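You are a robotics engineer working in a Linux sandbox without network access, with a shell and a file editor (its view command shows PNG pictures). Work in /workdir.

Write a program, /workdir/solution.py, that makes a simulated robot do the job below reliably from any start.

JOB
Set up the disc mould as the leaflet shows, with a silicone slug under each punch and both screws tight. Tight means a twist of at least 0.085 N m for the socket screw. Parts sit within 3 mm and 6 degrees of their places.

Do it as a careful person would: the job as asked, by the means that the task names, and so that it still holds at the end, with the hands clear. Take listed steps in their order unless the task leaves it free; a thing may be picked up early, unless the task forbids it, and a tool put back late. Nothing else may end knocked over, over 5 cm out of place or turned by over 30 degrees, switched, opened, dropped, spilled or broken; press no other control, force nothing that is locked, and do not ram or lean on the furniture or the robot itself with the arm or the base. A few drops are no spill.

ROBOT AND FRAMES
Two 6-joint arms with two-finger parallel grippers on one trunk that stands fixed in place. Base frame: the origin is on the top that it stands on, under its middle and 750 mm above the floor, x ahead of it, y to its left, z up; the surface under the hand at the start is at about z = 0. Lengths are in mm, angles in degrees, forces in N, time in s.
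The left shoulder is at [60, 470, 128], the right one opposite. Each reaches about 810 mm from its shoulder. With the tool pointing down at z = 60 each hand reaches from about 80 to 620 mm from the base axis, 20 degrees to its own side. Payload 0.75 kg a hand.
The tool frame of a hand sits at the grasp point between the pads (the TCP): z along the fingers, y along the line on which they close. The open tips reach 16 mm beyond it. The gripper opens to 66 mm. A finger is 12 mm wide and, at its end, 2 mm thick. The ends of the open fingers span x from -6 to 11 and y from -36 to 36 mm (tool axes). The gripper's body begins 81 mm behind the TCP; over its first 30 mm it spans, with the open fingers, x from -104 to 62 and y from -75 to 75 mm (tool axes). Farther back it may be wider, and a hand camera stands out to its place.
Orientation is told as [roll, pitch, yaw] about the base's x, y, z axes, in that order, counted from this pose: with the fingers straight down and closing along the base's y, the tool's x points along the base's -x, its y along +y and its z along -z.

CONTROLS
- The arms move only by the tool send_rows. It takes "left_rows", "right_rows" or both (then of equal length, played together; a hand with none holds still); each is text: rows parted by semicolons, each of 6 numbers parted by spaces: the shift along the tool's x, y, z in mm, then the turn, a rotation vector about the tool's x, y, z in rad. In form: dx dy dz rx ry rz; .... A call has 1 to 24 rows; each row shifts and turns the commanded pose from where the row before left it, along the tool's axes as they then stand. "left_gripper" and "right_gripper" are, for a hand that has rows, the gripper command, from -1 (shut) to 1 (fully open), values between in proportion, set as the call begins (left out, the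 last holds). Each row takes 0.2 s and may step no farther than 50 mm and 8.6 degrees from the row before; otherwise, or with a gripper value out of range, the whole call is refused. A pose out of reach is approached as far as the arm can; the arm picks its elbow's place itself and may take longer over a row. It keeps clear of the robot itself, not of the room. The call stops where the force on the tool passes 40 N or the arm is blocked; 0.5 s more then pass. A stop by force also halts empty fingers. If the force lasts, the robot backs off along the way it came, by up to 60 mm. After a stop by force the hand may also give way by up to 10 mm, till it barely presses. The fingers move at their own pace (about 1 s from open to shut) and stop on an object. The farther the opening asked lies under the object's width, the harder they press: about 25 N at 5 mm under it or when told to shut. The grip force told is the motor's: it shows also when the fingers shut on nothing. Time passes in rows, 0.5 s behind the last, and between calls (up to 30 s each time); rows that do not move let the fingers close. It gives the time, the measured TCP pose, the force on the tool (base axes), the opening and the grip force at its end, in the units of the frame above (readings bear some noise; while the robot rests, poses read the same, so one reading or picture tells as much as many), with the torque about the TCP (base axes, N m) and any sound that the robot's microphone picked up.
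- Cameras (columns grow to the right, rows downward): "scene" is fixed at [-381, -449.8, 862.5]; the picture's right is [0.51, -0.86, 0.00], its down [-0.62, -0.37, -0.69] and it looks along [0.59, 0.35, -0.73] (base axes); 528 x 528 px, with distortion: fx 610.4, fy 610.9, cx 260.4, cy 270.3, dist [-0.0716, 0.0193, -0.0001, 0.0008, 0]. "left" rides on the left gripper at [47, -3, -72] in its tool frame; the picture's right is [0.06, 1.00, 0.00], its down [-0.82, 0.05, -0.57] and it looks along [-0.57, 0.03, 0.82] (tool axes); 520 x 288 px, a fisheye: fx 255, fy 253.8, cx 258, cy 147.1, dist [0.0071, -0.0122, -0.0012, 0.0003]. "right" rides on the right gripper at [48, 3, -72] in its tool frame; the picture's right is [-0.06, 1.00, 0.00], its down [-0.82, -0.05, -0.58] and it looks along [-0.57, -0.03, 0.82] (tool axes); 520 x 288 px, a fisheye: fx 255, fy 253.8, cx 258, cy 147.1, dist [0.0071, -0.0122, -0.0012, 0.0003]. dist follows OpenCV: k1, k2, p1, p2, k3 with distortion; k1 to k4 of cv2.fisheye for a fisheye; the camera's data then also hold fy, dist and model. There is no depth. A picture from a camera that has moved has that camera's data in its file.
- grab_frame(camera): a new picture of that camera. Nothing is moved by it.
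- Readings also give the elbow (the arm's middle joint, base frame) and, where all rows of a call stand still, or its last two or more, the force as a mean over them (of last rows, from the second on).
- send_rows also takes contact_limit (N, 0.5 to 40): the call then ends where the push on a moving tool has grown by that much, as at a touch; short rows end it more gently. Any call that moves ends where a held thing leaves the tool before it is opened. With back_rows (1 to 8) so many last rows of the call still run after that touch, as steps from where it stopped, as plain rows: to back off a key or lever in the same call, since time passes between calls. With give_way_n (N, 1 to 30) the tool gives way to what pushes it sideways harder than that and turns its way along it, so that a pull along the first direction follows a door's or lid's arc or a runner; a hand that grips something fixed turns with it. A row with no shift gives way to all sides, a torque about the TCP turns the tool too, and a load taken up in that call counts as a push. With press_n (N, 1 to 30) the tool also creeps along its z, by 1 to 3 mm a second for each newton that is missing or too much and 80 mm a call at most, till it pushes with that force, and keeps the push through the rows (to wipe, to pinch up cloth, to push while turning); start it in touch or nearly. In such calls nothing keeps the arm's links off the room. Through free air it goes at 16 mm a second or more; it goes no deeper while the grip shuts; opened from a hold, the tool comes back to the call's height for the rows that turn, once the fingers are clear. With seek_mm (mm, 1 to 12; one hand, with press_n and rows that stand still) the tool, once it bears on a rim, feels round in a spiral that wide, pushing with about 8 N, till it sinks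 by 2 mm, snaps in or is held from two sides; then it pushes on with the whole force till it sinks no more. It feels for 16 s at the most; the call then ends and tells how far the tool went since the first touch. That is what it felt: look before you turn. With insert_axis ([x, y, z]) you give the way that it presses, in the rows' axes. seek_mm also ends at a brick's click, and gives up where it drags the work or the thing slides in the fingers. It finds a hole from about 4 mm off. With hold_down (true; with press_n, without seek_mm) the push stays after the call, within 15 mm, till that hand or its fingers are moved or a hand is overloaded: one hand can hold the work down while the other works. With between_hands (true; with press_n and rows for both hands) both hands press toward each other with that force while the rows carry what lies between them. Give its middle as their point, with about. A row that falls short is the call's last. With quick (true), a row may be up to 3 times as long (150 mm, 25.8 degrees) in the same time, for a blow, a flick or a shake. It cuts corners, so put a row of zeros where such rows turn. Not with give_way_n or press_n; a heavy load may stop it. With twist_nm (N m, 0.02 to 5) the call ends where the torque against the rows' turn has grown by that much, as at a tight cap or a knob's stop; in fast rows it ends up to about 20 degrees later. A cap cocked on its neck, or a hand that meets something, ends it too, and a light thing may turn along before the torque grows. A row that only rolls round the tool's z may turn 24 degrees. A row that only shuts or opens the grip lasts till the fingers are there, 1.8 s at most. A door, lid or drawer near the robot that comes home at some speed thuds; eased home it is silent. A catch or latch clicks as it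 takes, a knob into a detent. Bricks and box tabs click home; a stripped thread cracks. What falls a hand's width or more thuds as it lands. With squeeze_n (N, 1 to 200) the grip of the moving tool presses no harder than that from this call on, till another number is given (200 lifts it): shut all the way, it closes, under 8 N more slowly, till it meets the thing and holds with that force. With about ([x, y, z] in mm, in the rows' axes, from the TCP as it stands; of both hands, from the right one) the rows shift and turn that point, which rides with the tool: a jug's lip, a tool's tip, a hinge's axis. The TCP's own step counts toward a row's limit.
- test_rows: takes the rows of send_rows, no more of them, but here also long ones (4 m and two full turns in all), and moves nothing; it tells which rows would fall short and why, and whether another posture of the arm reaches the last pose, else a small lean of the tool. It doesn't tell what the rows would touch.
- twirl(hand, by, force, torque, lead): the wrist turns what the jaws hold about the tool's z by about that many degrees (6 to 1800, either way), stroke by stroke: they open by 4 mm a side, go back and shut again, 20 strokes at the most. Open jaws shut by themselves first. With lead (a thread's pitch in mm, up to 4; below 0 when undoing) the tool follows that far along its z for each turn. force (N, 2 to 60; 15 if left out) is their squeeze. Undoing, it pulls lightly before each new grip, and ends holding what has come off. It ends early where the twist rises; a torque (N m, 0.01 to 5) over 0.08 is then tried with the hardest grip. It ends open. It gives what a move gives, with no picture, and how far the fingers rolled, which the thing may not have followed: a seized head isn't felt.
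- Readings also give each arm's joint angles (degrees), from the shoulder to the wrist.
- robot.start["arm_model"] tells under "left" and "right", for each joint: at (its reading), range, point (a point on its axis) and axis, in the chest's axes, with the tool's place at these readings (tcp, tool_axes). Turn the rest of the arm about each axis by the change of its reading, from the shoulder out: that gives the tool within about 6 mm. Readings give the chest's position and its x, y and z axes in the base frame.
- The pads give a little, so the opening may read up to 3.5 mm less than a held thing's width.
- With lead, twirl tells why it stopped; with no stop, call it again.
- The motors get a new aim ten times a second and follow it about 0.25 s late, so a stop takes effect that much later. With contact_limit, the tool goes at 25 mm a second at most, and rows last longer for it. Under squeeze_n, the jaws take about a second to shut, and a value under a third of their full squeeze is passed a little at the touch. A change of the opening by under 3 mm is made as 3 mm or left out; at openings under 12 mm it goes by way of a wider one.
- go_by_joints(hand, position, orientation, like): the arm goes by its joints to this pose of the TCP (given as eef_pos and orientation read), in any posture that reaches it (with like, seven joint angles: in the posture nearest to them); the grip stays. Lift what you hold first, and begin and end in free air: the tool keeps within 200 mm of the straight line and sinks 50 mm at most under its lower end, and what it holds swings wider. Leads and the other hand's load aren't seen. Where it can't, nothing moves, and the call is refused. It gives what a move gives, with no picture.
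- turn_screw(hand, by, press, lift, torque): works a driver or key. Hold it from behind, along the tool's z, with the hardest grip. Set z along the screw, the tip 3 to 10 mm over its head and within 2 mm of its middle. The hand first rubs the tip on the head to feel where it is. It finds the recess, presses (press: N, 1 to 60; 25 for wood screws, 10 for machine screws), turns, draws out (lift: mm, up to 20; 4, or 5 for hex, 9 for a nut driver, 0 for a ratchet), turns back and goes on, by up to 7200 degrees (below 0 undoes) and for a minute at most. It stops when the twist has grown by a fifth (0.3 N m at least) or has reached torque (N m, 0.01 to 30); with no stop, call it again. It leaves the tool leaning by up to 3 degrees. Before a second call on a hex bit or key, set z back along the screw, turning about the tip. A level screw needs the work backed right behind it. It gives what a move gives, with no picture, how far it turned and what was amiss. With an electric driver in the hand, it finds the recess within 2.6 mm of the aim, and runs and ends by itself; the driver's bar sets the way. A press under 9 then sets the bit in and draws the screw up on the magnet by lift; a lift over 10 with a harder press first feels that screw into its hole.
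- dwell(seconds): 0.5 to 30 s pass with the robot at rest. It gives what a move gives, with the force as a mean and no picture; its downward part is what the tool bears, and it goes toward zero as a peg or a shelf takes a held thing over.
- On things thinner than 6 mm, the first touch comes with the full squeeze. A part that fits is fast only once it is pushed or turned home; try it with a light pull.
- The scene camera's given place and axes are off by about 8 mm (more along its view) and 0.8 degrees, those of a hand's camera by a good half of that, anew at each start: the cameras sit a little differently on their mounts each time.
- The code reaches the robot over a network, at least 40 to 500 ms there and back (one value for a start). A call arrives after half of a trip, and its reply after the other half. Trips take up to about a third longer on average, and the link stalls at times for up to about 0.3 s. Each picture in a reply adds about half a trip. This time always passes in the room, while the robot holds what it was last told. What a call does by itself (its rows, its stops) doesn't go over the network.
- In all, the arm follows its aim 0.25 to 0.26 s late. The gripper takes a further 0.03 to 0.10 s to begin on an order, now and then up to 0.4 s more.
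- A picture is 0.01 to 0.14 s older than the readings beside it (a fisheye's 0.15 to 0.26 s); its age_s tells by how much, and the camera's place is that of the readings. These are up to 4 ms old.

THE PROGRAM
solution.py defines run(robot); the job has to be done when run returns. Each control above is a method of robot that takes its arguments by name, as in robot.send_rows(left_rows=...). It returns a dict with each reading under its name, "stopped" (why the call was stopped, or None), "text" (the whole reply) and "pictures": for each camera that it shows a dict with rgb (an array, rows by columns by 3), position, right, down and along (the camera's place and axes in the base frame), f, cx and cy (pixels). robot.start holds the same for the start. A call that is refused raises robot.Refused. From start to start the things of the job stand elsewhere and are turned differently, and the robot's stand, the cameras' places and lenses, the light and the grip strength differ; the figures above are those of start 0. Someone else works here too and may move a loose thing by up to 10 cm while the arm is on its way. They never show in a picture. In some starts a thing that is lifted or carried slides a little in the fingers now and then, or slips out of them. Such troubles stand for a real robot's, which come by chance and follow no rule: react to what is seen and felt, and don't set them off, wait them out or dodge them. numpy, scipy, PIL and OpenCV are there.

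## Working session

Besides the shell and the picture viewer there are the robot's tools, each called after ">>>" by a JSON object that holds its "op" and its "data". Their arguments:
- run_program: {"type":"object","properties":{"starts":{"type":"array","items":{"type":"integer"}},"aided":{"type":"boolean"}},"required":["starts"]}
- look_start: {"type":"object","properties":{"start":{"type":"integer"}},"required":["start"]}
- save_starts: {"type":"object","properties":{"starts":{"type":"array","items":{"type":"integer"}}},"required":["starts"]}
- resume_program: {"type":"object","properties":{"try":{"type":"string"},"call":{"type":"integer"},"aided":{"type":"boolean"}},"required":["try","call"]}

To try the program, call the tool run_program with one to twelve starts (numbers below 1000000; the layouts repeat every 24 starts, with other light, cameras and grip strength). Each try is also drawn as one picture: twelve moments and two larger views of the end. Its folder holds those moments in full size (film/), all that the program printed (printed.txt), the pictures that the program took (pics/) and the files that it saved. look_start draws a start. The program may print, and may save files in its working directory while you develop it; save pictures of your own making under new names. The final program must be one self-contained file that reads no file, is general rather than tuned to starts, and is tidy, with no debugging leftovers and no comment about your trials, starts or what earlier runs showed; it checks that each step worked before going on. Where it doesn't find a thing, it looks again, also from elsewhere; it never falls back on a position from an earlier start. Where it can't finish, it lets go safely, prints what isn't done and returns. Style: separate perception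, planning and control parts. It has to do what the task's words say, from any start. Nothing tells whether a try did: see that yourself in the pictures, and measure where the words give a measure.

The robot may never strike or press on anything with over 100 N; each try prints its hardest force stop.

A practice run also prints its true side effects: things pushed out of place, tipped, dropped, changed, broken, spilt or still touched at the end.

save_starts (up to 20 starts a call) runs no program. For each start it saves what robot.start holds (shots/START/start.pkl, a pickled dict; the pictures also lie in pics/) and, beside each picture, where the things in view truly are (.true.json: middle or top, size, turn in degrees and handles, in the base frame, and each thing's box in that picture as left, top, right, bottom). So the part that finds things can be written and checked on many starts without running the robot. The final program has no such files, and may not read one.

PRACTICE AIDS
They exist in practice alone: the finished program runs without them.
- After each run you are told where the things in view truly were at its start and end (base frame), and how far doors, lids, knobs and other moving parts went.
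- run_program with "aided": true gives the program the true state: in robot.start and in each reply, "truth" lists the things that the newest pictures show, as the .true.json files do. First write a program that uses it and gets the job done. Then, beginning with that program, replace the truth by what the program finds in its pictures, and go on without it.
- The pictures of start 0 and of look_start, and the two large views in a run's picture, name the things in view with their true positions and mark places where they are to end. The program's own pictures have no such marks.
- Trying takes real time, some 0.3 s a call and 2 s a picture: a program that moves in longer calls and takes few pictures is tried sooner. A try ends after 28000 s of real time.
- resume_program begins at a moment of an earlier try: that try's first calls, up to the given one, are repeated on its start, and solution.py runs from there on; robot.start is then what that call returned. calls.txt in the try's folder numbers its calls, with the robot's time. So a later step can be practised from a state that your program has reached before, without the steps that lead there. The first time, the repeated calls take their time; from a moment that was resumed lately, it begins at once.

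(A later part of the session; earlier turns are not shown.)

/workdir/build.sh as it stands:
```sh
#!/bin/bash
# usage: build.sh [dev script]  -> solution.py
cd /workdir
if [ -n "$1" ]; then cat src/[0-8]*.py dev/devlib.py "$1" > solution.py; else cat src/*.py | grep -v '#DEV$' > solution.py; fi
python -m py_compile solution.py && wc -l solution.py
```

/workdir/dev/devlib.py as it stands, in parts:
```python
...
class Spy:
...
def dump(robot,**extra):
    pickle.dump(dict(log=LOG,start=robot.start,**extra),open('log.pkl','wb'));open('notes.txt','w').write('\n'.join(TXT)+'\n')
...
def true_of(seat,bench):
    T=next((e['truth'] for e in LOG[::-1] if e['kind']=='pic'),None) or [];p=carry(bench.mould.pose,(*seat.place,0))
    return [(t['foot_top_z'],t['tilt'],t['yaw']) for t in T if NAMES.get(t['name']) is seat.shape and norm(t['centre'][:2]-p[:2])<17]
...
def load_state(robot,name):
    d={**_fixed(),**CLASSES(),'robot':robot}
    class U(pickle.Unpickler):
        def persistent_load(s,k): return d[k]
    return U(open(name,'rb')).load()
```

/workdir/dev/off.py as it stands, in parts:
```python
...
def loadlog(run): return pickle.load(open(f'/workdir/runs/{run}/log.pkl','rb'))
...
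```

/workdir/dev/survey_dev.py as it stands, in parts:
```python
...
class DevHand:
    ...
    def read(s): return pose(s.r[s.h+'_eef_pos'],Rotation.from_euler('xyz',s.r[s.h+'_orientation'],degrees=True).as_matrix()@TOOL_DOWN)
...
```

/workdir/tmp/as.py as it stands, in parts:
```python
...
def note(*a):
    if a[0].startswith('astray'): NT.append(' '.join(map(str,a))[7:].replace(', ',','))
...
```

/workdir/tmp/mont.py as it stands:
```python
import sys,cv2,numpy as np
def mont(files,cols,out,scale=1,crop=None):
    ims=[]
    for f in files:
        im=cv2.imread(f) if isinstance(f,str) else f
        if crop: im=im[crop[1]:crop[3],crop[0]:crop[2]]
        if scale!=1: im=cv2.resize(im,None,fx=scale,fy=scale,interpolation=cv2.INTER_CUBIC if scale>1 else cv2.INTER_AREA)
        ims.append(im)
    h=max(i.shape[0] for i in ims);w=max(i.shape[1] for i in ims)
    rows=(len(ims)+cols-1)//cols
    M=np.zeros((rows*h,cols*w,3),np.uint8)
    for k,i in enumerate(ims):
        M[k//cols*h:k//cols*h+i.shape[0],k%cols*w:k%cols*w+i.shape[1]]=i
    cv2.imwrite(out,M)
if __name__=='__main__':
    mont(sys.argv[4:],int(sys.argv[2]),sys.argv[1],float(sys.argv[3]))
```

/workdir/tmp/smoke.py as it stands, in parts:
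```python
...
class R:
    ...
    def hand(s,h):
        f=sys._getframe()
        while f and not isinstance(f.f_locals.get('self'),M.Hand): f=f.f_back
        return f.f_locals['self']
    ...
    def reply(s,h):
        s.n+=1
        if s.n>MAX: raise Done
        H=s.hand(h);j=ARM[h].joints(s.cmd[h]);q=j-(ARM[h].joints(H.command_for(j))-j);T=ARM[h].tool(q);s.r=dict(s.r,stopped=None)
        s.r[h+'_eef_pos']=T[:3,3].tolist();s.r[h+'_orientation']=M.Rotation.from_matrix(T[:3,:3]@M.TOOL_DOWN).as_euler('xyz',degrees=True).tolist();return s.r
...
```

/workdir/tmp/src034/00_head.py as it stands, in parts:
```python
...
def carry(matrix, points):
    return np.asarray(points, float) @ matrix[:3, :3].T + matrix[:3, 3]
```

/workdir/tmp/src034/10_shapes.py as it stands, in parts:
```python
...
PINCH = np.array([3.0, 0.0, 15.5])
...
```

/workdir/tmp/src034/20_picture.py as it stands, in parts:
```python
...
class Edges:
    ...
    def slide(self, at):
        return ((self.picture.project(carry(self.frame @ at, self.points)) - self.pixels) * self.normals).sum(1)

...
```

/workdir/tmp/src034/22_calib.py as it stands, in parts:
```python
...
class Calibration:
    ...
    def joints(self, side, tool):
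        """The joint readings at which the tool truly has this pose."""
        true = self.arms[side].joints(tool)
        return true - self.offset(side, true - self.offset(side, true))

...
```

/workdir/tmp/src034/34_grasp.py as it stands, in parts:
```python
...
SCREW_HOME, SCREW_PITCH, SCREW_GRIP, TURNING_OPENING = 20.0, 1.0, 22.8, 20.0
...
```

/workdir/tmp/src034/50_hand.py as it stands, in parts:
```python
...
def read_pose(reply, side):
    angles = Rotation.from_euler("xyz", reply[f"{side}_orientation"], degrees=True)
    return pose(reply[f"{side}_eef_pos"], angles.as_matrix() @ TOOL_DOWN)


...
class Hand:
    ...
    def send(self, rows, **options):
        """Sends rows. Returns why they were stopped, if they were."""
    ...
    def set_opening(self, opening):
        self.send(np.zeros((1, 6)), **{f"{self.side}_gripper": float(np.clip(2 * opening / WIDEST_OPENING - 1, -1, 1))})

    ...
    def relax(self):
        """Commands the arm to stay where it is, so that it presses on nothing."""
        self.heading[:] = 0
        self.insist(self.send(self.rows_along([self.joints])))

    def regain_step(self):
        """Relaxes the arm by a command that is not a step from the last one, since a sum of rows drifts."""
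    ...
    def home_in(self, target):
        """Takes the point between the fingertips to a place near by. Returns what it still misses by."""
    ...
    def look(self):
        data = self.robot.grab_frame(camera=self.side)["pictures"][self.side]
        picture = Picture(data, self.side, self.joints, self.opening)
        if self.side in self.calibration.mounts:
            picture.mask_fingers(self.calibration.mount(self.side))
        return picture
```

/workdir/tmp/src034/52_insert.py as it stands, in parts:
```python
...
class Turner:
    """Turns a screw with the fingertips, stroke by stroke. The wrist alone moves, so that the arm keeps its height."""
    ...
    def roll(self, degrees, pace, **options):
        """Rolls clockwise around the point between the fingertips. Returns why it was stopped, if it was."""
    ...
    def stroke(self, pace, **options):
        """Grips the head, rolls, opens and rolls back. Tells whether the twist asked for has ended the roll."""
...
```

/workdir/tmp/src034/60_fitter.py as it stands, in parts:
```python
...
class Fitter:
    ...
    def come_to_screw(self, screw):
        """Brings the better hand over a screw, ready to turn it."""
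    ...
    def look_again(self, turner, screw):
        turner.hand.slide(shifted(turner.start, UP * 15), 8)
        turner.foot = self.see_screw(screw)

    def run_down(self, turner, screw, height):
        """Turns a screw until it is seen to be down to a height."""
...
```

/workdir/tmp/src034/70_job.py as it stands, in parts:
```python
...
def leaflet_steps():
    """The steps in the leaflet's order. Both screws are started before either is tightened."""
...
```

```bash
cd /workdir
grep "^9 " runs/034_start41/steps.txt
cat > dev/e23.py <<'E'
def checkpoint(*a): pass
def run(robot):
    import traceback
    robot=Spy(robot);job=load_state(robot,'/workdir/runs/034_start41/state9.pkl');OUT=[]
    try:
        F=job.fitter;bench=job.bench;seat=leaflet_steps()[9].seat;screw=job.members[seat]
        turner=F.come_to_screw(screw);hand=turner.hand;h=hand.side
        def yaw():
            hand.look();t=true_of(seat,bench);return t[0][2] if t else None
        def squeeze(n): hand.send(np.zeros((1,6)),squeeze_n=n)
        def rec(tag):
            T=read_pose(hand.reply,h);OUT.append((tag,hand.joints[5]*hand.arm.sign,hand.arm.joints(hand.command)[5]*hand.arm.sign,np.dot(hand.reply[h+'_moment'],T[:3,2]),hand.opening,hand.squeeze,hand.reply['clock']))
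        plain=hand.set_opening
        def opening(o):
            plain(o)
            if o==0 and hand.squeeze<15: hand.send(np.zeros((4,6)))
        hand.set_opening=opening
        squeeze(20);F.run_down(turner,screw,SCREW_HOME);note('down',yaw(),turner.squeeze)
        for sq,n in((20,20),(23,12)):
            squeeze(sq)
            for k in range(n):
                if k%4==0: F.look_again(turner,screw);note('Y',sq,k,yaw(),turner.squeeze)
                turner.stroke(Turner.SLOW)
            F.look_again(turner,screw);note('Y',sq,n,yaw(),turner.squeeze)
        squeeze(200)
        def grip():
            hand.slide(turner.start,5);hand.regain_step();hand.home_in(carry(turner.start,PINCH))
        grip();turner.roll(120,20);hand.set_opening(0);turner.roll(-110,4);hand.set_opening(20);F.look_again(turner,screw);note('undone',yaw())
        grip();hand.set_opening(0)
        for k in range(150):
            turner.roll(1.0 if k>20 else 2.5,8);rec(('slow',yaw() if k%2 else None))
        hand.relax();hand.set_opening(20);F.look_again(turner,screw);note('end',yaw())
        grip()
        for k in range(30): turner.roll(1.0,8);rec(('free',None))
    except Exception: note(traceback.format_exc());print('CRASH')
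    finally: dump(robot,out=OUT)
E
./build.sh dev/e23.py
```

```text
9 tighten the screw at (56.0, 13.0) call 414
2801 solution.py
```

>>> {"op": "resume_program", "data": {"try": "034_start41", "call": 414, "aided": true}}

```text
start 41: the program ran to its end; ended at 1825 s after 674 calls; force stops 1, the hardest at 40 N; side effects: none; picture: runs/036_start41/film.png
truly, at the start (base frame, mm): mould bolster middle [179.0, -46.0, 14.0], turned -68.0 degrees; cavity insert middle [77.0, 105.0, 20.0], turned -96.0 degrees; silicone slug middle [180.0, -187.0, 6.0], turned -82.0 degrees; brass punch middle [72.0, -250.0, 14.0], turned -91.0 degrees; cavity insert middle [18.0, 143.0, 20.0], turned -76.0 degrees; silicone slug middle [115.0, -242.0, 6.0], turned -63.0 degrees; brass punch middle [138.0, -182.0, 14.0], turned -74.0 degrees; cavity insert middle [12.0, 262.0, 20.0], turned -111.0 degrees; silicone slug middle [109.0, -301.0, 6.0], turned -113.0 degrees; brass punch middle [155.0, -287.0, 14.0], turned -88.0 degrees; retainer plate middle [168.0, 206.0, 6.0], turned -109.0 degrees; press plate middle [276.0, 190.0, 6.0], turned -92.0 degrees; guide pillar middle [285.0, -285.0, 44.0], turned -96.0 degrees; guide pillar middle [280.0, -334.0, 44.0], turned -96.0 degrees; stem thermometer middle [273.0, -392.0, 28.0], turned -96.0 degrees; socket screw middle [294.0, -195.0, 26.0], turned -96.0 degrees
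truly, at the end (base frame, mm): mould bolster middle [178.0, -46.0, 14.0], turned -68.0 degrees; cavity insert middle [169.0, 30.0, 48.0], turned 140.0 degrees; silicone slug middle [180.0, -187.0, 6.0], turned -82.0 degrees; brass punch middle [72.0, -250.0, 14.0], turned -91.0 degrees; cavity insert middle [160.0, -2.0, 30.0], turned -81.0 degrees; silicone slug middle [115.0, -242.0, 6.0], turned -63.0 degrees; brass punch middle [138.0, -182.0, 14.0], turned -74.0 degrees; cavity insert middle [187.0, -68.0, 30.0], turned -93.0 degrees; silicone slug middle [109.0, -301.0, 6.0], turned -113.0 degrees; brass punch middle [155.0, -287.0, 14.0], turned -88.0 degrees; retainer plate middle [168.0, 207.0, 6.0], turned -109.0 degrees; press plate middle [276.0, 190.0, 6.0], turned -92.0 degrees; guide pillar middle [285.0, -285.0, 44.0], turned -96.0 degrees; guide pillar middle [280.0, -334.0, 44.0], turned -96.0 degrees; stem thermometer middle [273.0, -392.0, 28.0], turned -96.0 degrees; socket screw middle [211.0, -93.0, 33.0], turned -60.0 degrees
```

```bash
cd /workdir
grep -E " Y | down |undone| end |Trace|Error" runs/036_start41/notes.txt; grep "screw 0\." runs/036_start41/notes.txt | head -5; python - <<'E'
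exec(open('/workdir/dev/off.py').read())
d=loadlog('036_start41');O=d['out'];print(len(O))
for o in O[::2]:
    pass
S=[o for o in O if o[0][0]=='slow']
for a,b in zip(S[::2],S[1::2]): print('%6.1f yaw %s lag %.2f %.2f mom %.2f %.2f open %.1f sq %.0f'%(b[1],b[0][1],a[2]-a[1],b[2]-b[1],a[3],b[3],b[4],b[5]))
F=np.array([o[1:4] for o in O if o[0][0]=='free']);print('free lag',(F[:,1]-F[:,0]).mean(),'mom',F[:,2].mean(),F[:,2].std())
E
```

```text
  51 down -58.0 21.7
  55 Y 20 0 -58.0 21.7
  92 Y 20 4 -58.0 20.0
 131 Y 20 8 -59.0 19.8
 173 Y 20 12 -59.0 20.4
 211 Y 20 16 -59.0 20.1
 251 Y 20 20 -59.0 18.6
 255 Y 23 0 -59.0 18.6
 296 Y 23 4 -59.0 21.9
 340 Y 23 8 -59.0 21.9
 380 Y 23 12 -59.0 22.2
 395 undone 28.0
 636 end -60.0
   4   screw 0.66 0.67 [ 0.08 -0.04 -0.  ] 23.33333333333333 [([23.0, 49.0], 0, 42.0)]
  50   screw 0.79 0.47 [-0.02  0.08  0.43] 20.0 [([20.0, 46.0], 0, -58.0)]
  54   screw 0.75 0.47 [-0.07  0.02  0.15] 20.0 [([20.0, 46.0], 0, -58.0)]
  91   screw 0.75 0.47 [-0.07  0.09  0.18] 20.0 [([20.0, 46.0], 0, -58.0)]
 130   screw 0.72 0.47 [-0.03  0.1   0.42] 20.0 [([20.0, 46.0], 0, -59.0)]
180
-115.7 yaw 34.0 lag 0.41 0.25 mom -0.07 -0.06 open 7.5 sq 33
-110.6 yaw 29.0 lag 0.20 0.18 mom -0.08 -0.09 open 7.5 sq 34
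-106.1 yaw 24.0 lag 0.13 0.64 mom -0.02 -0.10 open 7.5 sq 33
-100.5 yaw 19.0 lag 0.02 0.06 mom 0.02 -0.04 open 7.5 sq 33
 -95.7 yaw 14.0 lag 0.41 0.24 mom -0.03 -0.01 open 7.5 sq 33
 -90.6 yaw 9.0 lag -0.30 0.17 mom -0.01 -0.00 open 7.5 sq 34
 -85.6 yaw 4.0 lag 0.39 0.18 mom 0.01 0.03 open 7.5 sq 33
 -80.5 yaw -1.0 lag 0.39 0.06 mom -0.00 -0.00 open 7.5 sq 33
 -75.6 yaw -6.0 lag -0.07 0.13 mom 0.02 0.02 open 7.5 sq 33
 -70.3 yaw -11.0 lag -0.01 -0.13 mom 0.00 0.00 open 7.5 sq 33
 -66.9 yaw -14.0 lag -0.19 -0.06 mom 0.02 -0.00 open 7.5 sq 33
 -64.9 yaw -16.0 lag -0.15 -0.03 mom 0.03 0.04 open 7.5 sq 33
 -62.9 yaw -18.0 lag -0.02 -0.01 mom 0.11 0.05 open 7.5 sq 33
 -60.7 yaw -20.0 lag -0.12 -0.22 mom 0.00 0.05 open 7.5 sq 33
 -58.6 yaw -22.0 lag -0.22 -0.31 mom 0.03 0.00 open 7.5 sq 33
 -56.8 yaw -24.0 lag -0.20 -0.20 mom 0.00 0.05 open 7.5 sq 33
 -55.1 yaw -26.0 lag 0.24 0.14 mom -0.04 -0.01 open 7.5 sq 33
 -53.1 yaw -28.0 lag 0.24 0.13 mom -0.02 0.00 open 7.5 sq 33
 -50.9 yaw -30.0 lag 0.45 -0.03 mom -0.08 0.05 open 7.5 sq 33
 -49.3 yaw -32.0 lag 0.07 0.38 mom 0.00 -0.09 open 7.5 sq 33
 -47.3 yaw -34.0 lag 0.19 0.37 mom 0.03 0.04 open 7.5 sq 33
 -45.2 yaw -36.0 lag -0.01 0.22 mom 0.00 -0.07 open 7.5 sq 33
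 -43.1 yaw -39.0 lag 0.09 0.16 mom 0.03 0.01 open 7.5 sq 33
 -41.3 yaw -40.0 lag 0.15 0.38 mom -0.02 -0.10 open 7.5 sq 33
 -38.9 yaw -43.0 lag 0.12 -0.02 mom -0.01 0.00 open 7.5 sq 33
 -37.0 yaw -45.0 lag -0.16 0.02 mom 0.03 -0.00 open 7.5 sq 33
 -35.2 yaw -46.0 lag 0.31 0.22 mom -0.06 0.01 open 7.5 sq 33
 -33.1 yaw -49.0 lag 0.19 0.15 mom 0.02 0.08 open 7.5 sq 34
 -31.2 yaw -50.0 lag 0.54 0.22 mom -0.06 0.00 open 7.5 sq 33
 -29.6 yaw -52.0 lag 0.39 0.67 mom -0.00 -0.04 open 7.5 sq 33
 -27.5 yaw -54.0 lag 0.68 0.52 mom -0.10 -0.05 open 7.5 sq 33
 -25.7 yaw -55.0 lag 1.21 0.71 mom -0.21 -0.10 open 7.5 sq 33
 -23.6 yaw -55.0 lag 0.83 0.67 mom -0.19 -0.02 open 7.8 sq 33
 -21.7 yaw -56.0 lag 1.01 0.73 mom -0.15 -0.09 open 7.8 sq 33
 -19.6 yaw -57.0 lag 1.18 0.65 mom -0.21 -0.12 open 7.8 sq 33
 -17.9 yaw -57.0 lag 1.03 0.94 mom -0.19 -0.15 open 7.8 sq 33
 -15.6 yaw -58.0 lag 1.09 0.66 mom -0.17 -0.13 open 7.8 sq 33
 -13.7 yaw -59.0 lag 1.32 0.77 mom -0.24 -0.16 open 7.8 sq 33
 -12.1 yaw -59.0 lag 0.78 1.15 mom -0.10 -0.20 open 8.2 sq 33
  -9.9 yaw -59.0 lag 0.83 0.96 mom -0.12 -0.18 open 8.2 sq 33
  -8.1 yaw -59.0 lag 1.10 1.13 mom -0.24 -0.19 open 8.2 sq 33
  -5.7 yaw -59.0 lag 0.82 0.73 mom -0.14 -0.14 open 8.2 sq 33
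  -3.6 yaw -59.0 lag 1.15 0.61 mom -0.15 -0.07 open 8.5 sq 33
  -1.6 yaw -59.0 lag 1.05 0.62 mom -0.12 -0.11 open 8.5 sq 33
   0.2 yaw -59.0 lag 1.08 0.89 mom -0.22 -0.15 open 8.5 sq 33
   2.1 yaw -59.0 lag 0.78 0.91 mom -0.18 -0.18 open 8.5 sq 33
   4.3 yaw -59.0 lag 0.83 0.74 mom -0.17 -0.14 open 8.5 sq 33
   6.2 yaw -59.0 lag 0.98 0.88 mom -0.13 -0.14 open 8.5 sq 33
   8.3 yaw -59.0 lag 1.23 0.79 mom -0.16 -0.15 open 8.5 sq 33
  10.5 yaw -59.0 lag 0.91 0.59 mom -0.15 -0.10 open 8.5 sq 33
  12.8 yaw -59.0 lag 0.49 0.28 mom -0.15 -0.15 open 8.5 sq 34
  15.0 yaw -59.0 lag 0.20 0.06 mom -0.06 -0.00 open 8.5 sq 33
  16.6 yaw -59.0 lag 0.18 0.41 mom -0.11 -0.09 open 8.5 sq 33
  18.6 yaw -59.0 lag -0.01 0.46 mom 0.05 -0.14 open 8.5 sq 32
  21.2 yaw -59.0 lag 0.24 -0.18 mom -0.08 0.02 open 8.2 sq 33
  22.8 yaw -59.0 lag 0.05 0.29 mom 0.01 -0.08 open 8.2 sq 33
  25.0 yaw -59.0 lag -0.25 0.09 mom 0.07 -0.04 open 8.2 sq 33
  27.1 yaw -59.0 lag -0.11 -0.01 mom 0.02 0.01 open 8.2 sq 33
  29.3 yaw -59.0 lag -0.27 -0.25 mom 0.05 0.07 open 7.8 sq 33
  31.8 yaw -59.0 lag -0.37 -0.71 mom 0.09 0.13 open 7.8 sq 33
  33.3 yaw -59.0 lag -0.42 -0.30 mom 0.17 0.05 open 7.8 sq 33
  34.9 yaw -59.0 lag -0.12 0.11 mom 0.05 0.04 open 7.8 sq 33
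  37.1 yaw -59.0 lag 0.11 -0.09 mom 0.02 -0.02 open 7.5 sq 33
  38.3 yaw -59.0 lag 0.46 0.75 mom -0.12 -0.15 open 7.5 sq 33
  39.8 yaw -59.0 lag 0.86 1.21 mom -0.15 -0.14 open 7.5 sq 33
  41.8 yaw -59.0 lag 1.10 1.21 mom -0.15 -0.25 open 7.8 sq 33
  43.5 yaw -59.0 lag 1.28 1.52 mom -0.19 -0.19 open 7.8 sq 33
  45.4 yaw -59.0 lag 1.73 1.61 mom -0.20 -0.21 open 7.8 sq 33
  47.4 yaw -60.0 lag 1.49 1.62 mom -0.17 -0.26 open 7.8 sq 33
  49.6 yaw -60.0 lag 1.61 1.47 mom -0.25 -0.19 open 8.2 sq 33
  51.8 yaw -60.0 lag 1.49 1.22 mom -0.25 -0.16 open 8.2 sq 33
  53.6 yaw -60.0 lag 1.33 1.42 mom -0.25 -0.24 open 8.2 sq 33
  55.8 yaw -60.0 lag 1.62 1.25 mom -0.19 -0.19 open 8.2 sq 33
  57.5 yaw -60.0 lag 1.27 1.56 mom -0.19 -0.16 open 8.2 sq 33
  59.9 yaw -60.0 lag 1.43 1.18 mom -0.18 -0.16 open 8.5 sq 33
free lag 0.26238528975938874 mom -0.008231058062628676 0.04315170969481473
```

```bash
cd /workdir
awk '/== set in the slug/{f=1} /== set in the punch/{f=0} f' runs/034_start44/notes.txt | grep -v "gap\|held\|group\|target" | cut -c1-170 | head -90
```

```text
 668 == set in the slug at (-48.0, 0.0) 
 670  take slug right 0 75 [ 144.45 -155.63    0.  ] 0
 674   spare slug 0.74 1.00 [ 0.24  0.53 -0.12 -0.04  0.02  0.  ]
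 676   spare slug 0.81 1.00 [ 0.1  -0.28 -0.08  0.02 -0.02  0.  ]
 680   shut 14.3 32.8 [-0.27 -0.18 -0.67]
 682 TROUBLE Askew this grasp of the slug does not suit its seat
 682 == set in the slug at (-48.0, 0.0) recover
 684  put down [ 120. -100.    0.] 0 -1
 692      sunk 2.8 lag 2.5 10.3
 695 == set in the slug at (-48.0, 0.0) 
 695  take slug right 0 75 [120.16 -99.09   0.  ] 0
 699   spare slug 0.76 1.00 [ 0.19  1.14 -0.1  -0.02  0.03  0.  ]
 701   spare slug 0.83 1.00 [ 0.22 -0.04 -0.1  -0.    0.03  0.  ]
 709   shut 14.6 33.2 [-0.13  1.39 -0.03]
 716   peck (0, 0) [-0.33  0.34  9.32 -0.56  0.15 -0.43]
 731      sunk 0.3 lag 4.2 3.8
 731   sunk to 43.1
 735   judge slug 0.00
 738   judge slug 0.08
 741   judge slug 0.00
 744   judge slug 0.00
 747   judge slug 0.09
 747   cocked 0.30 0.67 [ 2.78 -1.18 16.9   3.06  5.57 -0.  ]
 747   cocked 0.93 1.00 [ 1.51 -0.79 20.47  6.24  7.95  0.  ]
 747  take slug right 0 180 [168.33  24.1   50.16] 10
 758   shut 0.0 22.7 [ 1.11  1.59 -0.27]
 758 TROUBLE Absent the fingers have missed the slug
 758 == set in the slug at (-48.0, 0.0) recover
 761 == set in the slug at (-48.0, 0.0) 
 764   judge slug 0.12
 767   judge slug 0.00
 770   judge slug 0.00
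 773   judge slug 0.09
 773   cocked 0.93 1.00 [ 1.47 -0.71 20.58  6.47  8.04  0.  ]
 773  take slug right 0 180 [168.51  23.65  50.18] 10
 779   shut 0.0 25.8 [ 0.02 -0.23  0.35]
 779 TROUBLE Absent the fingers have missed the slug
 779 == set in the slug at (-48.0, 0.0) recover
 782 == set in the slug at (-48.0, 0.0) 
 785   judge slug 0.05
 788   judge slug 0.00
 791   judge slug 0.00
 794   judge slug 0.02
 794   cocked 0.95 0.74 [ 2.23 -1.3  20.83  3.89  4.25  0.  ]
 794  take slug right 0 75 [168.12  22.54  50.79] 0
 800   shut 0.0 26.0 [ 0.5   0.29 -0.18]
 800 TROUBLE Absent the fingers have missed the slug
 800 == set in the slug at (-48.0, 0.0) recover
 803 == set in the slug at (-48.0, 0.0) 
 806   judge slug 0.02
 809   judge slug 0.00
 812   judge slug 0.25
 815   judge slug -0.05
 815   cocked 0.93 1.00 [ 1.55 -0.78 20.76  6.56  7.97 -0.  ]
 815  take slug right 0 180 [168.49  23.8   50.54] 10
 826   shut 0.0 25.3 [-0.24  0.45  1.96]
 826 TROUBLE Absent the fingers have missed the slug
 826 == set in the slug at (-48.0, 0.0) recover
 829 == set in the slug at (-48.0, 0.0) 
 832   judge slug 0.09
 835   judge slug 0.00
 838   judge slug 0.00
 841   judge slug 0.08
 841   cocked 0.94 0.69 [ 2.1  -1.14 20.62  4.46  5.03 -0.01]
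 841  take slug right 0 75 [168.19  22.63  50.17] 0
 847   shut 0.0 25.9 [0.19 0.16 0.69]
 847 TROUBLE Absent the fingers have missed the slug
 847 == set in the slug at (-48.0, 0.0) recover
 850 == set in the slug at (-48.0, 0.0) 
 853   judge slug 0.06
 856   judge slug 0.00
 859   judge slug 0.00
 862   judge slug -0.07
 862   cocked 0.95 0.70 [ 1.92 -1.42 20.91  3.22  5.44 -0.  ]
 862  take slug right 0 75 [167.92  22.66  50.56] 0
 869   shut 0.0 25.3 [0.4  0.49 0.31]
 869 TROUBLE Absent the fingers have missed the slug
 869 == set in the slug at (-48.0, 0.0) recover
 872 == set in the slug at (-48.0, 0.0) 
 875   judge slug 0.14
 878   judge slug 0.00
 881   judge slug 0.28
 881 == set in the slug at (-12.0, 0.0) 
 881  take slug right -8 60 [ 164.78 -263.64    0.  ] 0
 885   spare slug 0.78 1.00 [ 0.04  0.24 -0.06  0.   -0.02  0.  ]
 887   spare slug 0.85 1.00 [ 0.04 -0.26 -0.05  0.01  0.03  0.  ]
 893   shut 14.3 33.5 [0.51 0.66 0.75]
 900   peck (0, 0) [ 0.56  0.87  9.27  0.99 -0.49 -0.11]
 910      sunk 1.7 lag 5.4 13.3
 910   sunk to 44.5
```

```bash
cd /workdir; cat tmp/tr.py tmp/v4.py; awk '/== set in the slug at .24/{f=1} /== set in the punch/{f=0} f' runs/034_start47/notes.txt | grep -v "gap\|held\|group\|target" | cut -c1-170 | head -70
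```

```text
# usage: tr.py RUN a b : trace of calls
exec(open('/workdir/dev/off.py').read())
d,cal,pics=loadrun(sys.argv[1]);a,b=int(sys.argv[2]),int(sys.argv[3])
for e in d['log']:
    if a<=e['n']<=b and e['kind']!='pic':
        h='left' if 'left_rows' in e['k'] or e['k'].get('hand')=='left' else 'right';r=e['r'];j=ARMS[h].joints(readpose(r,h));T=cal.tool(h,j)
        print(e['n'],e['kind'][:4],h[0],len(e['k'].get(h+'_rows','').split(';')),carry(T,PINCH).round(1),j.round(1),np.round(r[h+'_ft_force']),r[h+'_finger_gap'],(r['stopped'] or '')[:50],*[l for l in r['text'].split('\n') if 'short' in l or 'reach' in l][:1])
# usage: v4.py RUN:a-b,... whole pictures, 3 a row
exec(open('/workdir/dev/off.py').read())
ims=[];cache={}
for a in sys.argv[1].split(','):
    r,n=a.split(':');lo,hi=(map(int,n.split('-')) if '-' in n else (int(n),int(n)))
    if r not in cache: cache[r]=loadrun(r)
    for p in cache[r][2]:
        if lo<=p.n<=hi:
            im=canvas(p,1);cv2.putText(im,'%s:%d'%(r[9:],p.n),(5,20),0,.6,(0,255,255),2);ims.append(im)
while len(ims)%3: ims.append(ims[0]*0)
cv2.imwrite('/workdir/tmp/v.png',np.vstack([np.hstack(ims[i:i+3]) for i in range(0,len(ims),3)]));print(len(ims))
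 765 == set in the slug at (24.0, 0.0) 
 765  take slug right -24 345 [ 162.94 -367.62    0.  ] 0
 769   spare slug 0.96 1.00 [ 1.64  0.15  0.05  0.   -0.   -0.  ]
 771   spare slug 0.92 1.00 [-0.11  0.49 -0.06  0.    0.    0.  ]
 786 TROUBLE Trouble the fingers do not get to the slug
 786 == set in the slug at (24.0, 0.0) recover
 788 == set in the slug at (24.0, 0.0) 
 788  take slug right 24 180 [ 162.94 -367.62    0.  ] 0
 793   spare slug 0.87 1.00 [ 0.89  0.33  0.   -0.03  0.06 -0.  ]
 795   spare slug 0.84 1.00 [-0.02  0.2   0.08 -0.    0.09 -0.  ]
 804   shut 26.0 0.1 [ 2.99  3.83 -1.61]
 804 TROUBLE Absent the fingers have missed the slug
 804 == set in the slug at (24.0, 0.0) recover
 806 == set in the slug at (24.0, 0.0) 
 820 astray ['0.88 3.0 63']
 820 near slug [ 163. -368.    5.] 3 (array([ 164.34, -364.22,    5.15]), 0)
 820  take slug right -24 345 [ 164.34 -364.22    0.  ] 0
 825   spare slug 0.97 1.00 [ 0.61 -0.08  0.02  0.   -0.   -0.  ]
 827   spare slug 0.94 1.00 [-0.06  0.03 -0.05  0.    0.    0.  ]
 842 TROUBLE Trouble the fingers do not get to the slug
 842 == set in the slug at (24.0, 0.0) recover
 844 == set in the slug at (24.0, 0.0) 
 844  take slug right 24 180 [ 164.34 -364.22    0.  ] 0
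 849   spare slug 0.87 1.00 [-0.47  0.1   0.05 -0.04  0.07 -0.  ]
 851   spare slug 0.81 1.00 [ 0.51  0.19  0.08 -0.02  0.11 -0.  ]
 855   shut 14.5 33.0 [-0.01  0.44 -0.68]
 857 TROUBLE Askew this grasp of the slug does not suit its seat
 857 == set in the slug at (24.0, 0.0) recover
 859  put down [ 120. -100.    0.] 0 23
 867      sunk 3.1 lag 2.6 10.3
 870 == set in the slug at (24.0, 0.0) 
 870  take slug right 0 75 [121.86 -98.73   0.  ] 0
 874   spare slug 0.87 1.00 [ 0.4   0.79 -0.02  0.02 -0.    0.  ]
 876   spare slug 0.92 1.00 [ 0.15 -0.2  -0.04  0.01  0.01  0.  ]
 883   shut 14.5 33.3 [-0.    0.07 -0.97]
 885 TROUBLE Askew this grasp of the slug does not suit its seat
 885 == set in the slug at (24.0, 0.0) recover
 887  put down [ 120. -100.    0.] 0 0
 895      sunk 2.8 lag 1.8 13.6
 898 == set in the slug at (24.0, 0.0) 
 898  take slug right 0 75 [119.91 -98.41   0.  ] 0
 902   spare slug 0.91 1.00 [-0.13 -0.06 -0.04 -0.   -0.    0.  ]
 904   spare slug 0.91 1.00 [-0.12 -0.14 -0.04  0.03  0.03  0.  ]
 910   shut 14.5 32.5 [ 0.5   0.21 -0.83]
 912 TROUBLE Askew this grasp of the slug does not suit its seat
 912 == set in the slug at (24.0, 0.0) recover
 914  put down [ 120. -100.    0.] 0 0
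 922      sunk 2.8 lag 2.1 13.4
 925 == set in the slug at (24.0, 0.0) 
 925  take slug right 0 75 [120.45 -98.86   0.  ] 0
 929   spare slug 0.91 1.00 [ 0.1  -0.14  0.03  0.03 -0.   -0.  ]
 931   spare slug 0.91 1.00 [-0.01  0.11 -0.03  0.03 -0.01  0.  ]
 937   shut 14.5 33.3 [ 0.73  1.12 -0.54]
 944   peck (0, 0) [ 0.03  0.87  9.97  0.09 -0.01  0.41]
 954      sunk 2.2 lag 2.3 11.2
 954   sunk to 45.0
 958   judge slug 0.37
```

```bash
cd /workdir && wc -l src/*.py && cat build.sh
```

```text
   102 src/00_head.py
   307 src/10_shapes.py
   200 src/20_picture.py
   115 src/22_calib.py
   150 src/24_find.py
   148 src/25_astray.py
   322 src/26_bench.py
    90 src/30_kin.py
    92 src/32_plan.py
   314 src/34_grasp.py
   176 src/50_hand.py
   146 src/52_insert.py
   421 src/60_fitter.py
   139 src/70_job.py
    13 src/90_run.py
  2735 total
#!/bin/bash
# usage: build.sh [dev script]  -> solution.py
cd /workdir
if [ -n "$1" ]; then cat src/[0-8]*.py dev/devlib.py "$1" > solution.py; else cat src/*.py | grep -v '#DEV$' > solution.py; fi
python -m py_compile solution.py && wc -l solution.py
```

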